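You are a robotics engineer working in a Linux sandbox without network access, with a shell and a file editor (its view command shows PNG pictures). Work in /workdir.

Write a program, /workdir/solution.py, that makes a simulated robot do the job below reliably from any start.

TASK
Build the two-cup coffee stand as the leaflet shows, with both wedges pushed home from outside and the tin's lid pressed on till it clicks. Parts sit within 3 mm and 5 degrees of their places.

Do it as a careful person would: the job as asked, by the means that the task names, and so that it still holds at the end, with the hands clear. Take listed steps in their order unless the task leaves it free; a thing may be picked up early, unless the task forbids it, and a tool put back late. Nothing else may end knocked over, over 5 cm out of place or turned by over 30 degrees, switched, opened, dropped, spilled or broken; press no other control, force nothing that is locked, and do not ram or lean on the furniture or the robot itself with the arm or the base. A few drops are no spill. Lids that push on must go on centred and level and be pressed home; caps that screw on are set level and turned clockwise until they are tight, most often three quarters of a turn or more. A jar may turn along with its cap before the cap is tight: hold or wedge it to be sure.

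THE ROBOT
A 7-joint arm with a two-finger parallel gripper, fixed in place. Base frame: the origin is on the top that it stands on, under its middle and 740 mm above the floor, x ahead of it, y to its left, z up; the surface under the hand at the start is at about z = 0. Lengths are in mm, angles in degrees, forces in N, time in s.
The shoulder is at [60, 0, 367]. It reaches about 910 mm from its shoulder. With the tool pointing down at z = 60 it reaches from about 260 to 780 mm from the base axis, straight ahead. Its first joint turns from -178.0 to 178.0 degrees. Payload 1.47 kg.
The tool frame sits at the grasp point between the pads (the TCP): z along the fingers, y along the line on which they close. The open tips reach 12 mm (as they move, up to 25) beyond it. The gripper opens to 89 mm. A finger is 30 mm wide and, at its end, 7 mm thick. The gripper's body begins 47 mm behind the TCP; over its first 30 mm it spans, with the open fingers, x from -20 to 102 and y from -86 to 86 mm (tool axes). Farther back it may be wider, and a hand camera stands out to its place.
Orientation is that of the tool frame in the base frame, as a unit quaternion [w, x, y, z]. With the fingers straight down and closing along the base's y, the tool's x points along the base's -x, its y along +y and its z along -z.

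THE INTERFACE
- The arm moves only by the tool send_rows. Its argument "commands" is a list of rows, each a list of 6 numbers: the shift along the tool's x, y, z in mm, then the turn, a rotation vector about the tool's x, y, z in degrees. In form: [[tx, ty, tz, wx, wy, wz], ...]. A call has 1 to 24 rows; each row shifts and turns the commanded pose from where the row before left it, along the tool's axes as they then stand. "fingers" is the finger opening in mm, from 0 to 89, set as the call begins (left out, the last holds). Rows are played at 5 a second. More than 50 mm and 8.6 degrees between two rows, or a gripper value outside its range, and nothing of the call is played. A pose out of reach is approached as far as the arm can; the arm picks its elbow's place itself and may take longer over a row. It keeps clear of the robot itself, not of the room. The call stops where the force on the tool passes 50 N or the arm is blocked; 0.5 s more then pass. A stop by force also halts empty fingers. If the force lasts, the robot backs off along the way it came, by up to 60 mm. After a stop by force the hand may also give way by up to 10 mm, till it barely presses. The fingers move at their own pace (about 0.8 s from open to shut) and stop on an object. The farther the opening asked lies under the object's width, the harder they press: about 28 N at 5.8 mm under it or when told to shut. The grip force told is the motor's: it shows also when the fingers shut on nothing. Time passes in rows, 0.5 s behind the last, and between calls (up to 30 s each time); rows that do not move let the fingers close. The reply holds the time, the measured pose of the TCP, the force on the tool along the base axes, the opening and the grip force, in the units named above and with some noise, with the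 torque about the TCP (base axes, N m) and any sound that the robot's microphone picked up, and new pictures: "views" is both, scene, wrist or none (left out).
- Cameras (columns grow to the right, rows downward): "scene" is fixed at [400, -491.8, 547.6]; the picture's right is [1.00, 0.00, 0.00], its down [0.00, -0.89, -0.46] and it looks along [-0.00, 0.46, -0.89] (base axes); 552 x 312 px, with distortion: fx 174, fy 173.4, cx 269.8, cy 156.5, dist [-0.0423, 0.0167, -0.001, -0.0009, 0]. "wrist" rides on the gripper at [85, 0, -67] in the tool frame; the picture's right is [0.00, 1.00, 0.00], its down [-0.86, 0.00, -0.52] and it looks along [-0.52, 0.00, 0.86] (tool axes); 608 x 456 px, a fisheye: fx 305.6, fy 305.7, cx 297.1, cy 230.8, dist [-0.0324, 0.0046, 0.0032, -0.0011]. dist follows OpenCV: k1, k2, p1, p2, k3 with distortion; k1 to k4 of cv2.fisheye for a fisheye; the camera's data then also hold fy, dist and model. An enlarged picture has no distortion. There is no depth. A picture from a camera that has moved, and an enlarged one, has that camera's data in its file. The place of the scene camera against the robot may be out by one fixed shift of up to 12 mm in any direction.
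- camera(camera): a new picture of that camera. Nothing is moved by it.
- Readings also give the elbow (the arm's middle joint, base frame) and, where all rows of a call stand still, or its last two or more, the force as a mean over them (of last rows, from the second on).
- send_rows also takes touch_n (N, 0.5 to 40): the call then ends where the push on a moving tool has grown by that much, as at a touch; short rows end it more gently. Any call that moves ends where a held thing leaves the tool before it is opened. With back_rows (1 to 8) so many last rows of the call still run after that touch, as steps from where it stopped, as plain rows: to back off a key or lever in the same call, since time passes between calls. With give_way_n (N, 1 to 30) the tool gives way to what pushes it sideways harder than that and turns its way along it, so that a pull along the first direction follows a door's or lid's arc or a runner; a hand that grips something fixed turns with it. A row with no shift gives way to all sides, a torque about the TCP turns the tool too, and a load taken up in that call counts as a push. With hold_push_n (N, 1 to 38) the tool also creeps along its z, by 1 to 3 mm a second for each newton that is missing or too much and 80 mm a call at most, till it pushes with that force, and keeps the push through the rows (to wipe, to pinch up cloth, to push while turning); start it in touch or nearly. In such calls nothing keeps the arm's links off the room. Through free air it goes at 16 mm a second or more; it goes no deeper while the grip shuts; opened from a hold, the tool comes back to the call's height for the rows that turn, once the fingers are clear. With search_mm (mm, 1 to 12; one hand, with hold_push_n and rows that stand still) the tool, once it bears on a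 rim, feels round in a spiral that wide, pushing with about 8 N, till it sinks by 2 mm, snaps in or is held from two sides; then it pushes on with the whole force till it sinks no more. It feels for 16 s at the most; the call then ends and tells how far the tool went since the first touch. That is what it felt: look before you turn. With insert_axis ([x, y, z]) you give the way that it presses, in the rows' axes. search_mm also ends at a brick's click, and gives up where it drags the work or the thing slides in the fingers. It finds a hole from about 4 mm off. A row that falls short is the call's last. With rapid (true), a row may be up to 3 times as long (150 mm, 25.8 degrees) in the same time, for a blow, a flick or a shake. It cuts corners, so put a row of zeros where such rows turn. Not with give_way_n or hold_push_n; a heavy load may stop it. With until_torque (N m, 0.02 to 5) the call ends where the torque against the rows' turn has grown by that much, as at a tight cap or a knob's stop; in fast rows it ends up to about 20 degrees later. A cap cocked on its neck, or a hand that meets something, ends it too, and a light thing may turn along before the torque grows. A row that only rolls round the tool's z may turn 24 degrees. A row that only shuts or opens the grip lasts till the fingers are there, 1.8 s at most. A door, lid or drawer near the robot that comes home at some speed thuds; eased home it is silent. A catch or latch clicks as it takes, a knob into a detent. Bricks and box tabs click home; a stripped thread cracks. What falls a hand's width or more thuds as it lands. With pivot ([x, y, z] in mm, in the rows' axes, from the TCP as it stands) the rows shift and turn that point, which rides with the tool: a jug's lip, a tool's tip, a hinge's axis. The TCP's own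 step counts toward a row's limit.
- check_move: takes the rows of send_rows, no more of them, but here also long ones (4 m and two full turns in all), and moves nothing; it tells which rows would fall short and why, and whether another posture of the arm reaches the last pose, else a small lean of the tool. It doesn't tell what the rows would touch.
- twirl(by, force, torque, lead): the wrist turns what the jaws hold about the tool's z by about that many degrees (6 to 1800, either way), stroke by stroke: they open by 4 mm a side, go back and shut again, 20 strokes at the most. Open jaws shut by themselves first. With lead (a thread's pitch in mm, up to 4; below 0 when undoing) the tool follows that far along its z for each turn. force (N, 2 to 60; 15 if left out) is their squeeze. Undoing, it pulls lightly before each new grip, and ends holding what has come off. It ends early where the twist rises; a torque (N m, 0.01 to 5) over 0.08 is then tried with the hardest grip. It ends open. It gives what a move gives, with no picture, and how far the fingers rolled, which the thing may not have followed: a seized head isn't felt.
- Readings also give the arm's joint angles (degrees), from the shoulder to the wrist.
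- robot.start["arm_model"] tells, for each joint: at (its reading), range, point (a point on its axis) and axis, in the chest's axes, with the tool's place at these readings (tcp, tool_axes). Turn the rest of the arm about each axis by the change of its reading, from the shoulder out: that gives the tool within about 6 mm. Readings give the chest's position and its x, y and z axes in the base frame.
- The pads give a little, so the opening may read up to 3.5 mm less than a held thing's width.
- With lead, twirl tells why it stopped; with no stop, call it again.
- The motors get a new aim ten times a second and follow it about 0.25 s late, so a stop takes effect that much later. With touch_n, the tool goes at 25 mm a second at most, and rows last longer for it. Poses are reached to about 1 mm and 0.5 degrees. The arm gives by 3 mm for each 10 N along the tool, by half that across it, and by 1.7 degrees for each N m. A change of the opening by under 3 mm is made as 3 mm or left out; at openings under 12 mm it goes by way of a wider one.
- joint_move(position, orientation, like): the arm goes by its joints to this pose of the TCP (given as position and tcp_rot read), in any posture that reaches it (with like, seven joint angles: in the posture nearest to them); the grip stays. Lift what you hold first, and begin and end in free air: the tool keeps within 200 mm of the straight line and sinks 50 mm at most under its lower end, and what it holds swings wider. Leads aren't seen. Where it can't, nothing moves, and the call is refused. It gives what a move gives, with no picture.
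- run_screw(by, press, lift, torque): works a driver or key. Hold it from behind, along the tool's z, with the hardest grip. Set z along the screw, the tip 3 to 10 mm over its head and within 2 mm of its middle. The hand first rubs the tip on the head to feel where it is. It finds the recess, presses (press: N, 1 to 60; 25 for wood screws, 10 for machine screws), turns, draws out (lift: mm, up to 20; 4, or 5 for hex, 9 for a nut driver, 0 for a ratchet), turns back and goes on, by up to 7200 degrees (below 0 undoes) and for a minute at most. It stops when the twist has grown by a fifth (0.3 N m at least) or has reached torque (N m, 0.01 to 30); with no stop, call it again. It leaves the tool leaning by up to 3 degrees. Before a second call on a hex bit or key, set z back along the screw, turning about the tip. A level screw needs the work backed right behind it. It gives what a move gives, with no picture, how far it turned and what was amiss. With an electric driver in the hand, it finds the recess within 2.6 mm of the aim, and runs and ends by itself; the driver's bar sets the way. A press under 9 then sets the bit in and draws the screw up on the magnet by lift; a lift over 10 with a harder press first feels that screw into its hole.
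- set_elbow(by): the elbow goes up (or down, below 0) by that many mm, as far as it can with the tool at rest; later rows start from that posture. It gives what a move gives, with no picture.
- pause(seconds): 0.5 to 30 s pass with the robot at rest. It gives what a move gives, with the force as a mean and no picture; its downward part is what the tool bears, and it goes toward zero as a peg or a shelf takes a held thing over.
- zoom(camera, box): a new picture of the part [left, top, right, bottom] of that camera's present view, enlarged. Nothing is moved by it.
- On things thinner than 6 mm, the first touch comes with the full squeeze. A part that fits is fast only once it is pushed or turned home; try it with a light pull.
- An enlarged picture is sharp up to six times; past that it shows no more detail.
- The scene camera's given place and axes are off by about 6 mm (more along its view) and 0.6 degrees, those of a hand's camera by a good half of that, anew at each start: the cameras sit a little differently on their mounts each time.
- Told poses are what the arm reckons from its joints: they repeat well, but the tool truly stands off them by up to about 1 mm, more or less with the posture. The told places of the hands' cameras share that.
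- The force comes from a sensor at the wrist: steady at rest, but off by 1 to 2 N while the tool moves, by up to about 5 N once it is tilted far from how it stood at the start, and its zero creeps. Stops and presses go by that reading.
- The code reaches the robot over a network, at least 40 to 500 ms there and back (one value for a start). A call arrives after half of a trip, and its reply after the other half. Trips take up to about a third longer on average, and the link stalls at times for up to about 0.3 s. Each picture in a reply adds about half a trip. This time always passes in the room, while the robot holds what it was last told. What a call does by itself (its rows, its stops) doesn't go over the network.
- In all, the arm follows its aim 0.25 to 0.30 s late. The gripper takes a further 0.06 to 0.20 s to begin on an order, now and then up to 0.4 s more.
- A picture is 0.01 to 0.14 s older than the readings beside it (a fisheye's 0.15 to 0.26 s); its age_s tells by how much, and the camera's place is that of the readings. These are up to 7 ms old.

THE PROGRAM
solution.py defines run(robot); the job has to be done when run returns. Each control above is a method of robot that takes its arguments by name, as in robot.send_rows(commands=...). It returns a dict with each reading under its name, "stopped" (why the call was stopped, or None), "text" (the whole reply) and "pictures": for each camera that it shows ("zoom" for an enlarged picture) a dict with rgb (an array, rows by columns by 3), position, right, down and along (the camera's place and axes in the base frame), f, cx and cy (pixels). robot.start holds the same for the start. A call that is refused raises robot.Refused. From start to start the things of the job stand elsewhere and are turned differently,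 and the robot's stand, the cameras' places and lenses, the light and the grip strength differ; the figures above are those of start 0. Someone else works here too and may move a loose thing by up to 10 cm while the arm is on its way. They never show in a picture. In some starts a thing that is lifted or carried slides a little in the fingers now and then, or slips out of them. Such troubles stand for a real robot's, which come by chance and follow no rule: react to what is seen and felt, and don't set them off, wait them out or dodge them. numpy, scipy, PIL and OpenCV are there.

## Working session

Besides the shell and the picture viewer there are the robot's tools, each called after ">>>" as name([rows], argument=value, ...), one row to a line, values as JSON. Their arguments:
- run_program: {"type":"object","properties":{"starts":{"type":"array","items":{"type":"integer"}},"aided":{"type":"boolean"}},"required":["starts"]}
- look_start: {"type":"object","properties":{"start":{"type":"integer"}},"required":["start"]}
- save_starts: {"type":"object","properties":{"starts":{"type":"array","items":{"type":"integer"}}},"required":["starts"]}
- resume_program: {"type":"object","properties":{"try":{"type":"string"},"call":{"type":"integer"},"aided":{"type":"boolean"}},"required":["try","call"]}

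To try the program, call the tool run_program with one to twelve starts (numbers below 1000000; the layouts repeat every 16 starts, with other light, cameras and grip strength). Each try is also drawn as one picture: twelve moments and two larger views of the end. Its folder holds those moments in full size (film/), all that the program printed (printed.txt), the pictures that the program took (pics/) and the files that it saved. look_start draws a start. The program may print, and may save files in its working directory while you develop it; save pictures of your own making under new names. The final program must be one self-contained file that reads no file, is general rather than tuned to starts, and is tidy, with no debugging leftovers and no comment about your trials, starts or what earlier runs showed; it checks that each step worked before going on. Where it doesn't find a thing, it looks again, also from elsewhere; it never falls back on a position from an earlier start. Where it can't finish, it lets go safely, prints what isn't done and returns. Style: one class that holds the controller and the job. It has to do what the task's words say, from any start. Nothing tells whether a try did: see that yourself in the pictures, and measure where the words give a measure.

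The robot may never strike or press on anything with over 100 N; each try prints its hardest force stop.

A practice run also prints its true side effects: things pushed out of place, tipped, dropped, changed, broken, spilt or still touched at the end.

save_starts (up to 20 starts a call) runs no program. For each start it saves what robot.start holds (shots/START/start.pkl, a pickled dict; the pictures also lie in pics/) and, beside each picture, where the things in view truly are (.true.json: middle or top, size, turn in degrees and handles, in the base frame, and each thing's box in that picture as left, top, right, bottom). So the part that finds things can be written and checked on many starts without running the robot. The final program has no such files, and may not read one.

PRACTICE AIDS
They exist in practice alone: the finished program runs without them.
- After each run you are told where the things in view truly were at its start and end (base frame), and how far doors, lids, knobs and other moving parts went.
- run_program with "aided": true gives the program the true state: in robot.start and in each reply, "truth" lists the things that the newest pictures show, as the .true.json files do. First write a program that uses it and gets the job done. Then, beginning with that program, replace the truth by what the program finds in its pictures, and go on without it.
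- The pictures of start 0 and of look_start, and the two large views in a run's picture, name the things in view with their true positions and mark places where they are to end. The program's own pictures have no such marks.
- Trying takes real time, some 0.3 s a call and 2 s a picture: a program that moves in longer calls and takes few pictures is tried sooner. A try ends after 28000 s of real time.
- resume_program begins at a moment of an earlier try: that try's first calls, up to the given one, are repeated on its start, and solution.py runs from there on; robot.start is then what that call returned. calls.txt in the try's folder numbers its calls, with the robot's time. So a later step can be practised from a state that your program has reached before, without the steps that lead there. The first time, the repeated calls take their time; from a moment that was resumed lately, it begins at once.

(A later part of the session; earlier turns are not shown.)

```bash
cd /workdir && sed -n 260,500p src/d_job.py; cat src/z_run.py; cat src/dev.py src/dev_run.py
```

```text
        if holder.kind in ROUND:
            return shifted(nominal, (seat - nominal)[:3, 3] * ([0.5, 0.5, 1] if part.kind in WITH_PLAY else 1))
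        return seat

    def follow_base(self, was):
        """Moves what is built on the base along with it."""
        for part in self.things:
            if part.seat is not None:
                part.T, part.seat = self.base.T @ inv(was) @ part.T, self.base.T @ inv(was) @ part.seat

    def bring(self, over, low):
        """Measures the held part in the fingers and carries it by the pose over to the pose low."""
        self.travel(over @ inv(self.held.T))
        if self.held.part.kind == "upright" or self.measure_held() < 0.6:
            self.travel(self.over_bare_table(self.aim))
            self.measure_held()
            self.travel(over @ inv(self.held.T))
        self.go(low @ inv(self.held.T), touch=4)

    def put(self, part):
        """Carries the held part to its seat, feels it in and presses it home."""
        fit, spin = FITS[part.kind], pose(yaw=self.held.grip.spin)
        seat = self.base.T @ part.place @ spin
        self.bring(raised(seat, fit.depth + 45), raised(seat, fit.depth + 14))
        seat = self.seat_of(part) @ spin
        self.sounds = []
        self.feel_in(part, seat)
        if part.kind in WITH_PLAY:
            self.move(shifted(self.aim, [*(seat - part.T)[:2, 3], 1.5]))
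        self.press(part, seat)
        part.T, part.seat, part.tries = seat, seat, part.tries + 1
        self.release()

    def feel_in(self, part, seat):
        """Lowers the held part; where it catches on a rim, lifts it a little and tries beside that."""
        fit = FITS[part.kind]
        goal, level, steps = seat @ inv(self.held.T), fit.depth, (9, 6, 4, 2)
        for beside in SEARCH:
            for height in steps:
                self.go(raised(goal, level + height), touch=6)
                miss = apply(seat, [*beside, fit.lead]) - apply(part.T, [0, 0, fit.lead])
                goal = shifted(goal, 0.6 * miss * [1, 1, 0])
            self.move(raised(goal, -2), touch=4, pace=2 if level < 20 else 3.5)
            level, steps = (part.T - seat)[2, 3], (2.5, 1.5)
            if level < fit.inside + self.held.grip.drop:
                return
        raise RuntimeError(f"the {part.kind} does not go in")

    def press(self, part, seat):
        """Presses the held part home; the arm gives way, so it is sent some way deeper than the seat."""
        fit = FITS[part.kind]
        self.move(raised(self.aim, (seat - part.T)[2, 3] - 0.5 * fit.push - 3), touch=fit.push, pace=1 + fit.push / 30)
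        if (part.T - seat)[2, 3] > 3.5 + self.held.grip.drop or part.kind == "lid" and "snap" not in self.sounds:
            raise RuntimeError(f"the {part.kind} does not go home")

    def put_wedge(self, part):
        """Slides the held wedge into its hole from outside, as far as it goes freely."""
        seat = self.base.T @ part.place
        self.bring(seat @ pose(-46, 0, 50), seat @ pose(-46, 0, 12))
        seat = self.seat_of(part)
        for beside in (0, 1.5, -1.5, 3, -3):
            self.go(seat @ pose(-43, beside, 1.2) @ inv(self.held.T), touch=4)
            self.move(seat @ pose(-14, beside, 1.2) @ inv(self.held.T), touch=3, pace=2.5)
            if (inv(seat) @ part.T)[0, 3] > -27:
                part.seat = seat
                self.release()
                return
        raise RuntimeError("the wedge does not go in")

    def squeeze_home(self, part, seat):
        """Squeezes a wedge home against its tenon, since a plain push would slide the whole stand.

        The hand leans, so that the outer finger pushes low on the head while the inner one clears the wedge's tip.
        """
        def astride(opening, lean, slack=0):
            sine, cosine = np.sin(np.radians(lean)), np.cos(np.radians(lean))
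            height = max(4, 14 - opening * sine)
            outer_tip = pose(18 + slack - (opening - (23.5 - height) * sine) / cosine, 0, height, pitch=-lean)
            return seat @ outer_tip @ pose(opening / 2) @ attitude @ pose(z=-tip_reach(opening))

        def squeeze(lean, home):
            widths, under = [np.inf] * 3, 7
            while self.width > home + 0.8 and widths[-3] - self.width > 0.7:
                widths.append(self.width)
                goal = astride(max(self.width - 3.5, home), lean)
                self.send(rows_along(self.aim, goal, 40) + [[0.0] * 6], fingers=self.width - under)
                self.aim, under = goal, min(12, under + 2 * (widths[-1] - self.width < 1.5))

        attitude = min(pointing_down(90), pointing_down(-90), key=lambda T: self.strain(raised(seat @ T, 30)))
        self.fingers(80)
        self.travel(raised(astride(80, 11, 4), 55))
        self.go(astride(80, 11, 4), touch=4)
        self.go(astride(80, 11, 1))
        for _ in range(3):
            squeeze(11, 36.5)
            self.fingers(self.width + 6)
            self.go(astride(self.width, 0, 2))
            squeeze(0, 34)
            self.fingers(0)
            home = self.width < 34.8
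            self.fingers(self.width + 12)
            if home:
                break
            self.go(astride(self.width, 11, 2))
        part.T, part.seat, part.tries = seat, seat, part.tries + 1
        self.go(raised(self.aim, 65))

    def seated(self, part):
        """Looks whether a part sits in its seat; more loosely for those that their slots leave no choice."""
        view, turns = self.close_up(part, 12), (0,) if part.kind in ROUND else (0, 4, -4)
        if part.kind == "scoop":
            leans = [part.seat @ pose(pitch=pitch, roll=roll) for pitch in (0, 2, -2, 4, -4) for roll in (0, 3.5, -3.5)]
            part.T = max((self.fit(part, T, [view], part.seat, (0.5, 0.5, 0.5, 2, 2, 2)) for T in leans),
                         key=lambda fit: fit[1] - 0.015 * tilt_of(fit[0]))[0]
        if not self.measure(part, view, 8, turns, (2, 2, 1, 2, 2, 2)):
            raise RuntimeError(f"the {part.kind} is not seen in its place")
        turn = untwist(inv(part.seat) @ part.T)[3:] if part.kind not in ROUND else tilt_of(part.T)
        facing = part.kind not in FRONTED or abs(yaw_of(inv(self.base.T @ part.place) @ part.seat)) < 10
        slack = 2 if part.kind in ("upright", "rail", "board", "lid") or part.tries > 2 else 1
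        self.report(part)
        return facing and apart(part.shape, part.T, part.seat) < 2.5 * slack and norm(turn) < 3.5 * slack

    # ------------------------------------------------------------ the job

    def persist(self, part, attempt):
        """Repeats an attempt on a part till it gives True, and gets over the troubles on the way."""
        troubles, recovered = [], True
        for _ in range(16):
            try:
                if not recovered:
                    self.recover(part, troubles[-1])
                recovered = True
                if attempt(part):
                    return
            except RuntimeError as trouble:
                troubles, recovered = troubles + [trouble], False
                if len(troubles) > 5:
                    raise
        raise RuntimeError(f"the {part.kind} does not stay in its place")

    def recover(self, part, trouble):
        """Backs away after a trouble, and looks for the part if it is no longer in the hand."""
        print(f"Trying again, since {trouble}.")
        self.aim = lost_at = self.tool
        clear = self.within_reach(raised(self.aim, 50))
        if clear is not None:
            self.move(clear, touch=15)
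        was = self.base.T
        if self.confirm(self.base) and norm((self.base.T - was)[:3, 3]) + abs(yaw_of(inv(was) @ self.base.T)) > 1.5:
            self.follow_base(was)
        else:
            self.base.T = was
        if not self.held:
            self.find_again(part, apply(lost_at, [0, 0, 30]))

    def advance(self, part):
        """Takes a part a step nearer to its place; True once it is seen to sit there."""
        if not self.held:
            if part.seat is not None and self.seated(part):
                return True
            seat = self.base.T @ part.place if part.seat is None else part.seat
            off = apply(inv(seat), part.T[:3, 3])
            if part.kind == "wedge" and -34 < off[0] < 5 and norm(off[1:]) < 6:
                self.squeeze_home(part, seat)
                return False
            self.pick(part)
        if self.held.grip.spin is None:
            self.fetch(part)
        elif part.kind == "wedge":
            self.put_wedge(part)
        else:
            self.put(part)
        return False

    def clear_away(self, part):
        """Takes a part away if the growing stand would leave the hand no room to take it; True once it has room."""
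        if not self.held:
            if any(self.grip_room(grip, part.T @ grip.T, self.with_stand(part)) > 8 for grip in self.final_grips(part, part.T)):
                return True
            self.pick(part)
        self.fetch(part)
        return tilt_of(part.T) < 10

    def verify(self, part):
        """Looks whether a part is still in its place, and puts it back if not."""
        was = part.T
        if not self.confirm(part):
            self.find_again(part, apply(was, part.shape.middle))
        if apart(part.shape, part.T, was) > 4:
            self.persist(part, self.advance)
        else:
            part.T = was

    def install(self, kind, place):
        """Takes the nearest part of a kind to a place, once that which is to hold it is seen to be there."""
        holder = self.holder(kind, place)
        if holder.kind in ROUND:
            self.verify(holder)
        parts = [thing for thing in self.things if thing.kind == kind and thing.place is None]
        part = min(parts, key=lambda thing: norm((thing.T - self.base.T @ place)[:2, 3]))
        part.place = place
        self.persist(part, self.advance)

    def clear_wedges(self):
        for wedge in [thing for thing in self.things if thing.kind == "wedge"]:
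            self.persist(wedge, self.clear_away)

    def review(self, *kinds):
        """Looks once more at parts that only stand in the stand."""
        for part in [thing for thing in self.things if thing.kind in kinds and thing.seat is not None]:
            self.verify(part)

    def withdraw(self):
        """Puts a part that is still held back where it was taken, and lifts the hand clear."""
        self.aim = self.tool
        if self.held:
            origin = self.held.origin
            self.travel(raised(origin, FITS[self.held.part.kind].depth + 20) @ inv(self.held.T))
            self.set_down(origin)
        self.go(self.within_reach(raised(self.aim, max(0, 300 + self.hang(self.aim) - self.aim[2, 3]))), touch=15)

    def build(self):
        to_do = list(STEPS)
        try:
            self.survey()
            while to_do:
                if len(to_do) == len(STEPS) - 2:
                    self.clear_wedges()
                if to_do[0][0] == "board":
                    self.review("cup")
                self.install(*to_do[0])
                to_do.pop(0)
            self.review("scoop", "lid", "crest", "sock")
        except (RuntimeError, self.robot.Refused) as trouble:
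            print(f"Not done, since {trouble}. Still to put in: {', '.join(kind for kind, _ in to_do) or 'that part'}.")
            try:
                self.withdraw()
            except (RuntimeError, self.robot.Refused) as trouble:
                print(f"The hand stays where it is, since {trouble}.")


def run(robot):
    CoffeeStand(robot).build()


import pickle, os, time, traceback, builtins
LOG = open("log.txt", "w", buffering=1)
def print(*a, **k): builtins.print(*a, file=LOG)
np.set_printoptions(precision=2, suppress=True, linewidth=220)
NAMES = {"dish": "drip dish", "cup": "enamel cup", "upright": "stand upright", "wedge": "locking wedge", "collar": "brass collar",
         "sock": "flannel coffee sock", "rail": "name rail", "board": "stand top board", "crest": "painted crest", "scoop": "wooden coffee scoop"}


def six(T):
    return np.r_[T[:3, 3], Rotation.from_matrix(T[:3, :3]).as_euler("ZYX", degrees=True)]


class Spy:
    def __init__(s, robot):
        s.r = robot; s.start = robot.start; s.Refused = robot.Refused; s.n = RESUME[1] if RESUME else 0; s.truth = None

    def __getattr__(s, name):
        def call(**k):
            if WATCH and name == "send_rows": k["views"] = "scene"
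            try: rep = getattr(s.r, name)(**k)
            except s.Refused as e:
                print("   REFUSED", name, str(e)[:150], np.round(k.get("position", 0)), np.round(k.get("like", 0))); raise
            finally: s.n += 1
            if rep.get("truth") and rep.get("pictures"): s.truth = rep["truth"]
            extra = {a: b for a, b in rep.items() if a not in ("stopped", "text", "t", "position", "tcp_rot", "force", "moment", "gripper_width", "finger_force", "joint angles", "elbow", "chest position", "chest axes", "pictures", "truth", "mean force", "joints allow a turn about the tool's z of")}
            if name == "check_move":
                if "short" in rep["text"]: print("   check:", rep["text"][:250], list(rep))
            elif "position" in rep and (VERBOSE or rep["stopped"] or extra or "hold_push_n" in k):
                opts = {a: b for a, b in k.items() if a in ("touch_n", "hold_push_n", "search_mm", "fingers")}
                print(f"   #{s.n} t{rep['t']} {name[:5]} {opts} p{rep['position']} F{rep['force']} w{rep['gripper_width']}/{rep['finger_force']} q{np.round(rep['joint angles']).astype(int).tolist()}", (rep["stopped"] or "")[:75], {a: b for a, b in extra.items() if not a.startswith("stopped")} or "")
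            if WATCH and name == "send_rows": print("      watch", rep["t"], rep["position"], [(t["centre"], t["tilt"]) for t in rep["truth"] if WATCH in t["name"]])
            return rep
        return call


class Dev(CoffeeStand):
    count = 0

    def snap(self, *a, **k):
        v = super().snap(*a, **k)
        self.count += 1; v.number = self.count
        if SAVE:
            d = dict(vars(v)); d.pop("log"); d.pop("colours", 0); d["lens"] = {a: b for a, b in v.lens.items() if a != "rgb"}
            d["rgb"] = cv2.imencode(".jpg", v.rgb[..., ::-1], [cv2.IMWRITE_JPEG_QUALITY, 97, cv2.IMWRITE_JPEG_SAMPLING_FACTOR, cv2.IMWRITE_JPEG_SAMPLING_FACTOR_444])[1]
            d["things"] = [(t.kind, t.T, t.place) for t in self.things]; d["held"] = bool(self.held); d["truth"] = self.robot.truth
            pickle.dump(d, open(f"v{self.count:03d}.pkl", "wb"))
        return v

    def true(self, part, T):
        """error of the bbox centre against the nearest true thing of that kind"""
        name = NAMES.get(part.kind, part.kind)
        L = [t for t in self.robot.truth or [] if t["name"].endswith(name) or t["name"].split()[-1] == part.kind]
        if not L: return ""
        c = apply(T, part.shape.middle); t = min(L, key=lambda t: norm(t["centre"] - c))
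        return f" TRUE{(t['centre'] - c).round(1)} y{'' if part.kind in ROUND else round(wrap(t['yaw'] + (0 if part.kind == 'wedge' else 90) - yaw_of(T)))} t{t['tilt']}/{tilt_of(T):.0f}"

    def draw(self, part, view, was, T, ok, share, **extra):
        if SAVE:
            im = np.ascontiguousarray((255 * (view.rgb / 255.) ** 0.7).astype(np.uint8)[..., ::-1])
            P = outline(part.shape, T, view, self.blockers(part, view))[0]
            for uv in project(view.lens, view.camera, apply(T, P)):
                cv2.circle(im, tuple(int(x * 16) for x in uv), 14, (0, 255, 0) if ok else (255, 0, 255), -1, cv2.LINE_AA, 4)
            cv2.putText(im, f"v{view.number} {part.kind} {share:.2f}", (5, 22), 0, 0.7, (0, 255, 255), 2)
            cv2.imwrite(f"f{view.number:03d}{part.kind}.jpg", im)
            pickle.dump(dict(kind=part.kind, was=was, T=T, index=([t is part for t in self.things]+[True]).index(True), **extra), open(f"f{view.number:03d}{part.kind}.pkl", "wb"))

    def measure(self, part, view, *a, **k):
        was = part.T
        ok = super().measure(part, view, *a, **k)
        T = self.last_fit.T
        print(f" v{view.number} {part.kind} {'ok' if ok else 'MISS'} {self.last_fit.share:.2f} at {six(T).round(1)} d {untwist(inv(was) @ T).round(1)}{self.true(part, T)}")
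        self.draw(part, view, was, T, ok, self.last_fit.share, a=a, k=k)
        return ok

    def measure_held(self):
        r = super().measure_held(); L, part = self.last_fit, self.held.part
        print(f" v{L.view.number} held {part.kind} {L.first:.2f} {r:.2f} at {six(L.T).round(1)} d {untwist(inv(L.pads) @ L.T @ inv(L.expected) @ L.pads).round(1)}{self.true(part, L.T)}")
        self.draw(part, L.view, L.expected, L.T, True, r, grip=self.held.grip)
        return r

    def choose_grip(self, part, *a, **k):
        g = super().choose_grip(part, *a, **k)
        print(f" grip {part.kind} #{g.number} lean {g.lean} yaw {wrap(yaw_of(part.T @ g.T) + 180):.0f} spin {g.spin} room {self.grip_room(g, part.T @ g.T, self.others(part)):.1f}")
        return g

    def free_spot(self, part, *a):
        t = time.process_time(); T = super().free_spot(part, *a); print(" spot", six(T), round(time.process_time() - t, 1)); return T

    def calibrate(self):
        was = six(self.base.T); ok = super().calibrate(); print(" cal", self.camera_error, six(self.base.T), round(self.last_fit.share, 2), "from", was); return ok

    def press(self, *a, **k):
        if self.held: print("  before press", six(inv(a[1]) @ self.held.part.T))
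        r = super().press(*a, **k)
        
        if self.held: print("  after press", six(inv(a[1]) @ self.held.part.T))
        return r

    def checkpoint(self, name):
        state = {a: b for a, b in vars(self).items() if a not in ("robot", "reply", "fisheye", "last_fit")}
        every = self.things + self.surroundings
        for t in every: t.shape = None
        pickle.dump(state, open(f"state{self.robot.n}.pkl", "wb"))
        for t in every: t.shape = SHAPES[t.kind]
        print(f"== {name}: call {self.robot.n} t {self.reply['t']} cpu {time.process_time():.0f}")

    def find_again(self, part, near, stood=True):
        print("FIND AGAIN", part.kind, six(part.T), "near", near); super().find_again(part, near, stood); print("FOUND", six(part.T))

    def make_out(self, part, point, ways, reach, anyhow=False):
        was, t = part.T, time.process_time()
        ok = super().make_out(part, point, ways, reach, anyhow); L = self.last_fit
        print(f" make_out v{[v.number for v in L.views]} {part.kind} at {point.round()} {len(ways)} {np.array([f[0] for f in L.fits[1:]]).round(2).tolist() if anyhow else ''} -> {ok} {L.share:.2f} {six(part.T).round(1)} {self.true(part, part.T)} cpu {time.process_time() - t:.0f}")
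        for v in L.views: self.draw(part, v, was, part.T, ok, L.share, point=point)
        return ok

    def report(self, part):
        print("  SEATED", part.kind, untwist(inv(part.seat) @ part.T).round(1), "nominal", untwist(inv(self.base.T @ part.place) @ part.T)[:3], [x for x in self.sounds if x])

    def squeeze_home(self, *a):
        global VERBOSE
        was, VERBOSE = VERBOSE, 1
        try: super().squeeze_home(*a)
        finally: VERBOSE = was

    def recover(self, part, trouble):
        print("TROUBLE", self.robot.n, self.reply["t"], trouble, "|", self.reply["text"][:300].replace("\n", " "))
        builtins.print("trouble", self.robot.n, str(trouble)[:70])
        super().recover(part, trouble)

    def lift(self, part):
        super().lift(part)
        if part.kind in DROPS and (self.held.grip.spin is not None):
            share, height = DROPS.pop(part.kind)
            seat = self.base.T @ part.place
            if share:
                goal = self.aim.copy(); goal[:2, 3] += share * (seat - part.T)[:2, 3]
                top = max([120] + [highest(t.shape, t.T) for t in self.others(part) if norm(apply(t.T, t.shape.middle)[:2] - goal[:2, 3]) < t.shape.radius + 110])
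                goal[2, 3] = top + height + self.hang(goal)
                self.travel(self.within_reach(goal))
            else:
                self.go(raised(self.aim, height - 30))
            print("TEST DROP", part.kind, round(share, 2), six(part.T))
            self.note(self.robot.send_rows(commands=[[0.0] * 6] * 2, fingers=float(min(89, self.width + 12))))
            self.note(self.robot.send_rows(commands=[[0.0] * 6] * 6))
            self.fingers(0)

    def build(self):
        global DROPS
        if RESUME:
            vars(self).update(pickle.loads(STATE))
            for t in self.things + self.surroundings: t.shape = SHAPES[t.kind]
        else:
            self.survey(); self.next = 0
            for t in self.things[1:]: print("  thing", t.kind, np.r_[apply(t.T, t.shape.middle), yaw_of(t.T)].round(1))
        if isinstance(DROPS, list):
            rng = np.random.default_rng(int(abs(self.fisheye["f"]) * 1000))
            DROPS = {str(rng.choice(k.split("|"))): (rng.uniform(0.1, 0.6) * (rng.random() < 0.6), rng.uniform(5, 40)) for k in DROPS}; print("DROPS", DROPS)
        todo = [(k, p) for k, p in STEPS[:2]] + [("clear", None)] + STEPS[2:] + [("review", None)]
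        while self.next < min(len(todo), STOP):
            kind, place = todo[self.next]
            self.fingers(self.width)
            self.checkpoint(f"{self.next} {kind}")
            if kind == "clear": self.clear_wedges()
            elif kind == "review": self.review("scoop", "lid", "crest", "sock")
            else:
                if kind == "board": self.review("cup")
                try: self.install(kind, place)
                except RuntimeError as e:
                    print("GAVE UP", kind, e); builtins.print("gave up", kind, str(e)[:60])
                    if kind not in ("scoop", "crest", "sock", "lid", "rail", "cup", "wedge"): raise
                    self.withdraw()
                    for t in self.things:
                        if t.place is place: t.kind_failed = True
            self.next += 1
        self.fingers(self.width)
        self.checkpoint("end")


def run(robot):
    spy = Spy(robot)
    if RESUME:
        spy.start = dict(robot.start, pictures={"wrist": dict(LENS, rgb=np.zeros((456, 608, 3), np.uint8))})
    d = Dev(spy)
    try: d.build()
    except Exception as e:
        print(traceback.format_exc()); builtins.print("FAILED at", getattr(d, "next", None), spy.n, repr(e)[:150])
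```

```bash
cd /workdir && source tmp/sec.sh; cat tmp/sec.sh; sec 039 32 11 40 260; echo ------; sec 039 38 11 40 260
```

```text
sec () 
{ 
    awk -v a="== $3 " -v b="== $(($3+1)) " 'index($0,a)==1{p=1} index($0,b)==1{p=0} p' runs/0$1_start$2/log.txt | sed 's/stopped in row \([0-9]*\): the force on the tool changed by as much as was asked; th\?/TOUCH\1/' | cut -c1-${5:-170} | head -${4:-30}
}
------awk: fatal: cannot open file `runs/0039_start32/log.txt' for reading: No such file or directory
awk: fatal: cannot open file `runs/0039_start38/log.txt' for reading: No such file or directory
```

```bash
cd /workdir && source tmp/sec.sh; sec 039 32 3 30 260; sec 039 32 4 30 260; grep -n "thing " runs/039_start32/log.txt; cat offline.py
```

```text
15:  thing parts rack [414.5  94.   11.   -0.4]
16:  thing rail [374.5  94.3  36.   -0.4]
17:  thing scoop [447.3 -18.2  62.5  -0.4]
18:  thing crest [444.2  53.8  42.1  -0.4]
19:  thing upright [439.7 128.9 116.   -0.4]
20:  thing upright [440.1 193.9 116.   -0.4]
21:  thing sock rack [ 459.4 -584.8   55.     0.2]
22:  thing sock [ 433.  -627.9   72.     0.2]
23:  thing sock [ 432.7 -541.9   72.     0.2]
24:  thing board [225.5  73.7   7.  -13.1]
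25:  thing lid [ 132.1 -265.1   14.     0.1]
26:  thing tin [ 188.3 -415.1   31.     1.1]
27:  thing cup [ 221.3 -531.9   29.   -15.6]
28:  thing cup [  89.  -436.8   29.    -8.9]
29:  thing dish [ 320.1 -595.3    7.5    2.1]
30:  thing dish [ 316.7 -495.2    7.5    7.8]
31:  thing collar [ 359.2 -718.8   10.5    2.7]
32:  thing collar [ 172.2 -676.    10.5    2.7]
33:  thing wedge [ 202.1 -250.5   11.9   97.2]
34:  thing wedge [ 164.3 -115.7   11.9  -70.8]
import sys,time,glob,json,pickle,os
src=''.join(open(f'/workdir/src/{f}').read() for f in ('a_geometry.py','b_vision.py','b2_colour.py','c_class.py','d_job.py'))
open('/workdir/tmp/core.py','w').write(src); sys.path.insert(0,'/workdir/tmp')
from core import *
import tools
np.set_printoptions(precision=2,suppress=True,linewidth=200)
def six(T): return np.r_[T[:3, 3], Rotation.from_matrix(T[:3, :3]).as_euler("ZYX", degrees=True)]
def layout(s):
    c=CoffeeStand(Record(start=tools.load(s))); L=100*(s==5); F={}
    for f in glob.glob(f'/workdir/shots/{s}/pics/*.true.json'):
        for t in json.load(open(f))['things']: F[(t['name'],tuple(t['centre']))]=t
    c.base=c.thing('base',pose(315,-250+L,BASE_TOP)); c.things.append(c.base)
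    c.things+=[c.thing("parts rack",pose(375,95+L,12)),c.thing("sock rack",pose(460,-585+L,110))]
    c.surroundings.append(c.thing("leaflet and wall",c.things[1].T)); c.clutter=120; c.calibrated=True
    for t in F.values():
        kind=[k for k in SHAPES if t["name"].split()[-1]==k]
        if not kind or kind[0]=='base': continue
        kind=kind[0]; T=pose(*t["centre"][:2],0,t["yaw"]+(0 if kind=="wedge" else 90))@pose(*(-SHAPES[kind].middle*[1,1,0]))
        T[2,3]={"scoop":5,"upright":22.5,"rail":12,"crest":24.5,"sock":110}.get(kind,0)
        c.things.append(c.thing(kind,T))
    c.map_table(); return c
def take(c,part,out,once=False):
    for _ in range(5):
        try:
            t=time.time(); g=c.choose_grip(part,set()); room=c.grip_room(g,part.T@g.T,c.others(part))
            if g.spin is None:
                T=c.free_spot(part,g,part.T); z=lowest(part.shape,T)
                if tilt_of(part.T)>10:
                    rest=max(rests(part.kind),key=lambda R:R[2,:3]@T[2,:3] if part.kind not in ROUND else -abs(tilt_of(R)-tilt_of(T)))
                    if tilt_of(rest)<5: rest=grounded(part.shape,pose(yaw=yaw_of(T))); t0=tilt_of(T); T=shifted(rest,np.r_[T[:2,3],0])
                    else: t0=tilt_of(T); T=shifted(grounded(part.shape,T),np.r_[T[:2,3],0])
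                    out.append(f'<tilt {t0:.0f} drop {z:.0f}>')
                part.T=T; out.append(f'{part.kind}[#{g.number} l{g.lean} r{room:.0f}->{part.T[0,3]:.0f},{part.T[1,3]:.0f} {time.time()-t:.0f}s]')
                if once: return True
            else:
                if g.lean or room<8 or (g.number and part.kind not in ROUND): out.append(f'{part.kind}(#{g.number} l{g.lean} r{room:.0f})')
                part.T=c.base.T@part.place; return True
        except RuntimeError as e:
            out.append(f'!!{e} {part.T[:2,3].round()}'); break
    else: out.append('!!loop')
    if not once: part.T=c.base.T@part.place
def simulate(c,upto=99):
    out=[]
    for n,(kind,place) in enumerate(STEPS[:upto]):
        if n==2:
            for w in [t for t in c.things if t.kind=='wedge']:
                if not any(c.grip_room(g,w.T@g.T,c.with_stand(w))>8 for g in c.final_grips(w,w.T)): take(c,w,out,True)
        parts=[t for t in c.things if t.kind==kind and t.place is None]
        if not parts: c.things.append(c.thing(kind,c.base.T@place)); c.things[-1].place=place; continue
        part=min(parts,key=lambda t:norm((t.T-c.base.T@place)[:2,3])); part.place=place; take(c,part,out)
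    return ' '.join(out)
if __name__=='__main__':
    for s in range(16):
        t=time.time(); print(s,simulate(layout(s)),f'{time.time()-t:.0f}s',flush=True)awk: fatal: cannot open file `runs/0039_start32/log.txt' for reading: No such file or directory
awk: fatal: cannot open file `runs/0039_start32/log.txt' for reading: No such file or directory
```

```bash
cd /workdir && source tmp/sec.sh; sec 39 32 11 40 260; echo ------; sec 39 38 11 40 260; echo -----;  sec 39 32 3 30 260; sec 39 32 4 30 260
```

```text
== 11 board: call 644 t 1026.4 cpu 180
 v146 cup ok 0.87 at [ 294.7 -260.8   27.9    0.2   -0.1   -0.7] d [-0.3 -0.   0.  -0.   0.  -0.2] TRUE[0.8 0.5 0.1] y1 t0/1
 grip board #2 lean 25 yaw 167 spin None room 25.0
 v147 board ok 0.86 at [226.3  74.   -0.  -13.1  -0.   -0. ] d [ 0.7  0.4 -0.  -0.  -0.   0.1] TRUE[-0.3  1.   0. ] y0 t0/0
 v148 board ok 0.80 at [226.5  74.2  -0.  -13.2  -0.   -0. ] d [ 0.1  0.3 -0.  -0.  -0.  -0.1] TRUE[-0.5  0.8  0. ] y0 t0/0
 spot [280.   100.     0.    -3.19   0.     0.  ] 0.2
   #657 t1046.7 send_ {'touch_n': 12} p[239.7, 87.6, 31.8] F[0.3, 0.9, 1.1] w47.3/0.5 q[14, 19, 5, 160, 23, 26, 5] TOUCH2 
 grip board #2 lean 25 yaw 171 spin None room 25.0
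 v149 board ok 0.59 at [249.8  86.2   0.7 -10.7   0.2  -0.3] d [-1.4  0.3 -0.   0.   0.  -2.2] TRUE[-0.8  1.7 -0.7] y0 t0/0
 v150 board ok 0.64 at [249.9  86.2   0.7 -11.    0.2  -0.3] d [ 0.1  0.   0.   0.   0.  -0.3] TRUE[-0.9  1.7 -0.7] y0 t0/0
 spot [280.   100.     0.    -1.04   0.     0.  ] 0.1
   #673 t1069.3 send_ {'touch_n': 12} p[264.0, 98.1, 32.3] F[1.6, 0.4, 2.4] w47.6/1.0 q[16, 20, 4, 155, 16, 29, 6] TOUCH3 
 grip board #2 lean 25 yaw 177 spin None room 25.0
 v151 board MISS 0.39 at [274.6 100.1   1.   -6.3   0.3  -0. ] d [-1.2  2.5 -0.   0.   0.  -3.8] TRUE[-0.7 -0.1 -1. ] y-1 t0/0
FIND AGAIN board [275.75  97.57   1.05  -2.51   0.26  -0.04] near [275.78  97.57   8.05]
 make_out v[152, 153] board at [276.  98.   8.] 1  -> False 0.50 [275.7  97.6   1.   -2.5   0.3  -0. ]  TRUE[-1.8  2.4 -1. ] y-4 t0/0 cpu 1
 make_out v[155, 156] board at [275. 102.   7.] 1254 [0.98, 1.0, 1.0, 1.0, 0.98, 1.0, 0.98, 1.0, 0.92, 1.0] -> True 1.00 [ 273.3   98.8   13.6  172.7   -0.  -179.6]  TRUE[0.7 1.2 0.4] y-180 t0/180 cpu 24
FOUND [ 273.27   98.81   13.63  172.75   -0.05 -179.64]
 grip board #0 lean 0 yaw 173 spin None room 25.0
 v157 board ok 0.96 at [ 273.9   99.2   13.6  172.8   -0.  -179.6] d [-0.6  0.4 -0.   0.  -0.  -0. ] TRUE[0.1 0.9 0.4] y-180 t0/180
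   #712 t1142.9 send_ {'touch_n': 4} p[289.0, 97.6, 34.5] F[-0.2, -0.6, 2.2] w61.6/0.3 q[25, 17, -3, 169, -6, -7, 35] TOUCH1 
FIND AGAIN board [ 273.89   99.18   13.63  172.78   -0.05 -179.64] near [273.88  99.14   6.63]
 make_out v[158, 159] board at [274.  99.   7.] 1  -> True 0.96 [ 273.5   98.6   13.7  172.8   -0.3 -179.7]  TRUE[0.6 1.5 0.3] y-180 t0/180 cpu 1
FOUND [ 273.48   98.56   13.71  172.79   -0.34 -179.65]
 grip board #1 lean 0 yaw -7 spin None room 23.8
 v160 board ok 0.73 at [ 272.4  100.    13.7  172.9   -0.3 -179.7] d [ 1.3  1.3 -0.   0.  -0.  -0.1] TRUE[ 1.7 -0.   0.3] y-180 t0/180
   #731 t1170.8 send_ {'touch_n': 4} p[288.7, 98.3, 34.8] F[0.6, -0.5, 0.6] w61.6/0.4 q[25, 17, -3, 170, -6, -7, -145] TOUCH1 
FIND AGAIN board [ 272.37  100.04   13.71  172.89   -0.34 -179.65] near [272.32 100.01   6.71]
 make_out v[161, 162] board at [272. 100.   7.] 1  -> True 0.96 [ 273.2   98.9   13.5  172.8   -0.3 -179.6]  TRUE[0.9 1.2 0.5] y-180 t0/180 cpu 1
FOUND [ 273.16   98.89   13.5   172.83   -0.26 -179.58]
 grip board #2 lean 25 yaw 173 spin None room 4.6
 v163 board ok 0.91 at [ 273.4  100.4   13.5  173.1   -0.3 -179.6] d [-0.1  1.6 -0.   0.  -0.  -0.3] TRUE[ 0.6 -0.4  0.5] y180 t0/180
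   #750 t1196.6 send_ {'touch_n': 4} p[300.2, 97.4, 39.0] F[0.0, -0.3, 1.8] w61.6/0.1 q[13, 22, 4, 149, 15, 33, 10] TOUCH1 
FIND AGAIN board [ 273.42  100.43   13.5   173.09   -0.26 -179.58] near [273.39 100.38   6.5 ]
 make_out v[164, 165] board at [273. 100.   6.] 1  -> True 0.96 [ 273.5   98.8   13.7  172.8   -0.4 -179.7]  TRUE[0.5 1.2 0.3] y-180 t0/180 cpu 1
FOUND [ 273.52   98.81   13.67  172.79   -0.35 -179.69]
TROUBLE 761 1209.3 the hand has no room to take the board | t: 1209.3 position: [304.5, 91.6, 285.5] tcp_rot: [-0.001, 0.992, -0.129, -0.001] force: [0.0, -0.4, 0.3] moment: [0.03, 0.0, 0.02] gripper_width: 61.6 finger_force: 0.1 joint angles: [19.6, -41.4, 0.
Trying again, since the hand has no room to take the board.
 v166 base ok 0.89 at [ 314.3 -250.    27.8    0.     0.     0. ] d [-0.2  0.8 -0.  -0.  -0.  -0.1]
FIND AGAIN board [ 273.52   98.81   13.67  172.79   -0.35 -179.69] near [304.45  91.67 255.5 ]
------
== 11 board: call 610 t 899.2 cpu 123
 v115 cup ok 0.87 at [ 296.6 -170.1   28.9   -2.3   -0.    -0.5] d [ 0.9 -1.  -0.  -0.   0.  -1.1] TRUE[-0.2 -0.5 -0.9] y1 t0/0
 v116 cup ok 0.79 at [ 296.6 -260.2   27.5   -0.1    0.1   -0.3] d [ 0.5 -0.4 -0.  -0.  -0.   0.4] TRUE[-1.2  0.   0.5] y0 t0/0
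 grip board #2 lean 25 yaw -173 spin None room 25.0
 v117 board ok 0.79 at [218.1  67.1  -0.    6.3  -0.   -0. ] d [-0.1 -0.4 -0.  -0.  -0.  -0.2] TRUE[-1.1 -0.1  0. ] y0 t0/0
 v118 board ok 0.68 at [218.5  66.8  -0.    6.2  -0.    0. ] d [ 0.4 -0.4 -0.   0.  -0.  -0.1] TRUE[-1.5  0.2  0. ] y0 t0/0
 spot [280.   100.     0.    -3.79   0.     0.  ] 0.2
   #625 t921.8 send_ {'touch_n': 12} p[262.5, 97.3, 32.3] F[0.8, 0.0, 0.3] w47.2/0.4 q[16, 20, 4, 155, 16, 29, 7] TOUCH3 
 grip board #2 lean 25 yaw 177 spin None room 25.0
 v119 board MISS 0.31 at [277.2  96.1   1.1   1.1  -0.   -0. ] d [ 3.  -0.5 -0.   0.  -0.   3.9] TRUE[-5.2 -0.1 -1.1] y3 t0/0
FIND AGAIN board [274.23  96.72   1.11  -2.83  -0.03  -0.01] near [274.22  96.72   8.11]
 make_out v[120, 121] board at [274.  97.   8.] 1  -> False 0.50 [274.2  96.7   1.1  -2.8  -0.   -0. ]  TRUE[-2.2 -0.7 -1.1] y7 t0/0 cpu 1
 make_out v[123, 124] board at [274. 100.   7.] 1254 [1.0, 0.97, 1.0, 1.0, 0.97, 1.0, 1.0, 1.0, 1.0, 0.97] -> True 1.00 [ 272.4   97.    13.6 -176.    -0.2  179.9]  TRUE[-0.4 -1.   0.4] y180 t0/180 cpu 25
FOUND [ 272.39   97.03   13.62 -175.96   -0.16  179.92]
 grip board #0 lean 0 yaw -176 spin None room 25.0
 v125 board ok 0.92 at [ 272.7   96.6   13.6 -176.1   -0.2  179.9] d [-0.3 -0.5 -0.  -0.  -0.   0.2] TRUE[-0.7 -0.6  0.4] y-180 t0/180
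   #664 t995.1 send_ {'touch_n': 4} p[288.4, 97.4, 34.8] F[0.1, 0.5, 0.9] w62.0/0.0 q[23, 17, 0, 170, 0, -7, 19] TOUCH1 
FIND AGAIN board [ 272.71   96.58   13.62 -176.13   -0.16  179.92] near [272.69  96.58   6.62]
 make_out v[126, 127] board at [273.  97.   7.] 1  -> True 0.96 [ 272.3   97.3   13.4 -175.9   -0.1 -180. ]  TRUE[-0.3 -1.3  0.6] y180 t0/180 cpu 1
FOUND [ 272.27   97.3    13.35 -175.93   -0.11 -179.98]
 grip board #1 lean 0 yaw 4 spin None room 23.0
 v128 board ok 0.94 at [ 271.6   96.9   13.4 -176.2   -0.1 -180. ] d [ 0.7 -0.4  0.  -0.   0.   0.3] TRUE[ 0.4 -0.9  0.6] y-180 t0/180
   #683 t1022.1 send_ {'touch_n': 4} p[287.0, 97.2, 34.8] F[0.3, 0.0, -0.3] w62.0/0.1 q[21, 18, 6, 170, 14, -7, -171] TOUCH1 
FIND AGAIN board [ 271.58   96.87   13.35 -176.18   -0.11 -179.98] near [271.57  96.86   6.35]
 make_out v[129, 130] board at [272.  97.   6.] 1  -> True 0.97 [ 272.3   97.1   13.4 -175.9   -0.2  180. ]  TRUE[-0.2 -1.1  0.6] y180 t0/180 cpu 1
FOUND [ 272.25   97.15   13.42 -175.94   -0.17  179.99]
 grip board #2 lean 25 yaw -176 spin None room 7.7
 v131 board ok 0.98 at [ 272.5   96.8   13.4 -175.9   -0.2  180. ] d [-0.2 -0.3 -0.   0.   0.  -0.1] TRUE[-0.5 -0.8  0.6] y180 t0/180
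   #702 t1047.1 send_ {'touch_n': 4} p[299.0, 98.4, 39.0] F[-0.1, -0.5, 1.4] w62.0/0.5 q[17, 22, 2, 149, 10, 34, 5] TOUCH1 
FIND AGAIN board [ 272.52   96.82   13.42 -175.87   -0.17  179.99] near [272.5   96.82   6.42]
 make_out v[132, 133] board at [272.  97.   6.] 1  -> True 0.94 [ 272.5   97.    13.6 -175.9   -0.1  180. ]  TRUE[-0.4 -1.   0.4] y180 t0/180 cpu 1
FOUND [ 272.46   97.     13.59 -175.94   -0.08  179.98]
TROUBLE 713 1059.2 the hand has no room to take the board | t: 1059.2 position: [304.0, 88.4, 286.0] tcp_rot: [-0.001, 0.991, -0.136, -0.002] force: [0.4, -0.1, -0.3] moment: [0.02, 0.06, 0.03] gripper_width: 62.0 finger_force: 0.0 joint angles: [18.9, -41.8, 
Trying again, since the hand has no room to take the board.
 v134 base ok 0.94 at [ 315.4 -249.5   27.8   -0.1    0.     0. ] d [ 0.3  0.3 -0.  -0.  -0.  -0.1]
FIND AGAIN board [ 272.46   97.     13.59 -175.94   -0.08  179.98] near [303.89  88.48 256.  ]
 make_out v[135, 136] board at [272.  97.   7.] 1  -> True 0.95 [ 272.4   97.1   13.7 -175.9   -0.  -180. ]  TRUE[-0.4 -1.1  0.3] y180 t0/180 cpu 1
FOUND [ 272.38   97.11   13.72 -175.92   -0.01 -179.95]
 grip board #0 lean 0 yaw -176 spin None room 25.0
 v137 board ok 0.97 at [ 272.7   97.1   13.7 -176.1   -0.  -180. ] d [-0.4 -0.  -0.  -0.   0.   0.1] TRUE[-0.7 -1.1  0.3] y-180 t0/180
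-----
== 3 cup: call 185 t 268.8 cpu 41
 v46 dish ok 0.97 at [ 295.1 -170.2   24.4   30.1    0.1    0.1] d [-0.1  0.8 -0.  -0.   0.   0. ] TRUE[0.9 0.2 0.1] y t0/0
 grip cup #0 lean 0 yaw -9 spin 0 room 25.0
 v47 cup ok 0.78 at [  99.1 -438.4    0.    -8.5   -0.    -0. ] d [-0.2 -0.1  0.   0.  -0.   0.4] TRUE[ 0.3 -0.1 -0. ] y0 t0/0
 v48 cup ok 0.80 at [  99.7 -438.1    0.    -8.7   -0.    -0. ] d [ 0.6  0.4  0.  -0.  -0.  -0.2] TRUE[-0.4 -0.5 -0. ] y1 t0/0
TEST DROP cup 0.0 [  99.81 -438.29   65.3    -8.66   -0.     -0.  ]
TROUBLE 203 295.7 the cup slipped out of the fingers | t: 295.7 position: [99.3, -438.3, 118.1] tcp_rot: [0.002, 0.073, 0.997, 0.001] force: [-0.1, 0.1, 0.5] mean force: [0.05, 0.1, 0.46] moment: [-0.01, -0.01, 0.01] gripper_width: 0.0 finger_force: 17.8 joint
Trying again, since the cup slipped out of the fingers.
 v49 base ok 0.90 at [ 314.6 -250.3   27.8   -0.1    0.     0. ] d [ 0.5 -0.2 -0.  -0.  -0.  -0.2]
FIND AGAIN cup [  99.71 -438.07    0.     -8.66   -0.     -0.  ] near [  99.42 -438.25   88.1 ]
 make_out v[50, 51] cup at [  89. -436.   29.] 1  -> False 0.50 [  99.7 -438.1    0.    -8.7   -0.    -0. ]  TRUE[ 97.6 -53.5   5. ] y0 t90/0 cpu 0
 make_out v[53, 54] cup at [ 196. -479.   22.] 1152 [0.54, 0.53, 0.49, 0.52, 0.45, 0.47, 0.45, 0.47, 0.53, 0.51, 0.51, 0.47, 0.49, 0.51, 0.48, 0.51, 0.47, 0.46, 0.45, 0.48] -> True 0.54 [ 160.6 -477.    26.  -100.5  -32.4  -87.8]  TRUE[ -3.8 -17.   12.7] y92 t
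FOUND [ 160.63 -476.96   25.99 -100.51  -32.42  -87.8 ]
TROUBLE 218 317.7 the hand has no room to take the cup | t: 317.7 position: [181.6, -507.9, 285.1] tcp_rot: [0.0, -0.545, 0.839, -0.002] force: [0.2, 0.1, 0.1] moment: [-0.01, 0.05, 0.01] gripper_width: 88.8 finger_force: 0.1 joint angles: [-72.7, 12.1, -4.1, 
Trying again, since the hand has no room to take the cup.
 v55 base ok 0.88 at [ 314.6 -250.5   27.8   -0.1    0.     0. ] d [ 0.5 -0.4 -0.  -0.  -0.  -0.2]
FIND AGAIN cup [ 160.63 -476.96   25.99 -100.51  -32.42  -87.8 ] near [ 181.67 -508.    255.1 ]
 make_out v[56, 57] cup at [ 191. -473.   21.] 1  -> True 0.69 [ 159.5 -476.8   26.   -99.7  -32.6  -88.4]  TRUE[ -2.6 -17.5  13. ] y91 t90/89 cpu 0
FOUND [ 159.52 -476.77   25.97  -99.7   -32.61  -88.39]
TROUBLE 225 359.2 the hand has no room to take the cup | t: 359.2 position: [176.9, -502.3, 285.7] tcp_rot: [-0.001, -0.54, 0.842, 0.0] force: [0.2, 0.0, 0.3] moment: [0.01, 0.03, 0.01] gripper_width: 88.8 finger_force: 0.1 joint angles: [-74.2, 11.0, -2.9, 11
Trying again, since the hand has no room to take the cup.
 v58 base ok 0.87 at [ 314.2 -250.6   27.8   -0.1    0.     0. ] d [ 0.1 -0.5 -0.  -0.  -0.  -0.2]
FIND AGAIN cup [ 159.52 -476.77   25.97  -99.7   -32.61  -88.39] near [ 176.85 -502.33  255.7 ]
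 make_out v[59, 60] cup at [ 190. -473.   21.] 1  -> True 0.66 [ 159.5 -476.6   26.2  -99.7  -32.7  -88.6]  TRUE[ -2.6 -17.6  12.9] y91 t90/89 cpu 0
FOUND [ 159.52 -476.57   26.2   -99.72  -32.75  -88.62]
TROUBLE 232 371.1 the hand has no room to take the cup | t: 371.1 position: [175.1, -501.8, 285.7] tcp_rot: [0.001, -0.54, 0.842, 0.0] force: [-0.1, 0.3, 0.1] moment: [-0.05, -0.01, 0.01] gripper_width: 88.8 finger_force: 0.1 joint angles: [-72.6, 10.8, -4.8, 
Trying again, since the hand has no room to take the cup.
 v61 base ok 0.92 at [ 314.5 -250.7   27.8   -0.1    0.     0. ] d [ 0.4 -0.6 -0.  -0.  -0.  -0.2]
FIND AGAIN cup [ 159.52 -476.57   26.2   -99.72  -32.75  -88.62] near [ 175.15 -501.77  255.7 ]
 make_out v[62, 63] cup at [ 190. -472.   21.] 1  -> True 0.68 [ 159.9 -476.    25.5 -100.2  -32.8  -88.4]  TRUE[ -3.  -18.   13.5] y91 t90/89 cpu 0
== 4 cup: call 248 t 397.8 cpu 85
 v67 dish ok 0.97 at [ 295.8 -260.6   24.1   60.1    0.     0.1] d [-0.2 -0.2  0.  -0.   0.   0. ] TRUE[1.2 0.6 0.4] y t0/0
 grip cup #0 lean 0 yaw -16 spin 0 room 10.0
 v68 cup ok 0.86 at [ 230.  -533.3   -0.   -20.3    0.    -0. ] d [-1.8  1.  -0.   0.   0.  -4.6] TRUE[ 0.8 -1.4  0. ] y3 t0/0
 v69 cup ok 0.75 at [ 230.1 -533.4    0.   -20.1    0.    -0. ] d [ 0.2 -0.   0.  -0.   0.   0.1] TRUE[ 0.7 -1.2 -0. ] y3 t0/0
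 v70 held cup 0.60 0.73 at [ 297.2 -259.7   84.     0.2   -2.7   -0.2] d [ 0.6  0.5 -0.   0.   0.   2.6] TRUE[ 0.5 -1.3  0.5] y7 t1/3
 v71 dish ok 0.96 at [ 295.4 -259.1   24.1   60.1    0.     0.1] d [ 1.  1. -0.  0. -0. -0.] TRUE[ 1.6 -0.9  0.4] y t0/0
   #272 t432.8 send_ {'touch_n': 4} p[296.8, -259.8, 81.2] F[-0.1, 0.3, 0.9] w55.7/22.9 q[-49, 13, 1, 152, -7, 17, 139] TOUCH9 
  before press [-0.84  0.2   2.7   0.02 -0.17 -0.02]
   #274 t435.3 send_ {'touch_n': 4} p[295.8, -259.3, 81.4] F[-0.1, 0.3, 1.2] w55.7/23.3 q[-48, 13, 1, 152, -7, 17, 139] TOUCH4 
  after press [-0.64  0.3   1.4   0.13 -0.17 -0.02]
 v72 cup ok 0.80 at [ 296.  -260.9   27.1    6.3   -0.3   -0.8] d [ 0.2 -1.3 -0.2 -0.8 -0.4  6.2] TRUE[-0.4 -0.4  1. ] y2 t0/1
  SEATED cup [ 0.2 -1.3 -0.2 -0.8 -0.4  6.2] nominal [-0.1  -0.74 -0.52] []
 grip cup #0 lean 0 yaw 6 spin 0 room 17.8
 v73 cup ok 0.86 at [ 295.5 -260.6   27.1    6.8   -0.3   -0.8] d [-0.5  0.3  0.   0.  -0.   0.6] TRUE[ 0.1 -0.5  1. ] y1 t0/1
 v74 cup ok 0.91 at [ 295.7 -260.5   27.1    6.9   -0.3   -0.8] d [ 0.3  0.2  0.   0.  -0.   0.1] TRUE[-0.1 -0.7  1. ] y1 t0/1
 v75 held cup 0.76 0.77 at [ 297.4 -260.4   84.9    0.3   -1.6   -0.1] d [-0.1 -0.4  0.1 -0.  -0.1  1.6] TRUE[-0.1 -0.6  0.4] y1 t1/2
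 v76 dish ok 0.95 at [ 295.7 -259.2   24.1   60.1    0.     0.1] d [-0.  -0.3  0.   0.  -0.  -0. ] TRUE[ 1.3 -0.7  0.4] y t0/0
   #303 t471.8 send_ {'touch_n': 4} p[296.4, -260.0, 80.7] F[0.1, 0.0, 0.4] w56.0/24.1 q[-44, 13, -3, 152, -3, 17, 135] TOUCH9 
  before press [-0.   -0.06  2.82  0.1   0.06 -0.01]
   #305 t474.4 send_ {'touch_n': 4} p[296.4, -259.8, 80.4] F[0.3, -0.3, 1.0] w56.0/23.6 q[-44, 13, -3, 152, -3, 16, 135] TOUCH5 
  after press [ 0.4  -0.36  0.82  0.1  -0.05 -0.13]
 v77 cup ok 0.86 at [ 294.7 -260.2   27.9    0.4   -0.1   -0.7] d [-1.2 -0.5  0.7 -0.7 -0.1  0.3] TRUE[ 0.8 -0.1  0.1] y1 t0/1
  SEATED cup [-1.2 -0.5  0.7 -0.7 -0.1  0.3] nominal [-1.43 -0.04  0.3 ] []
```

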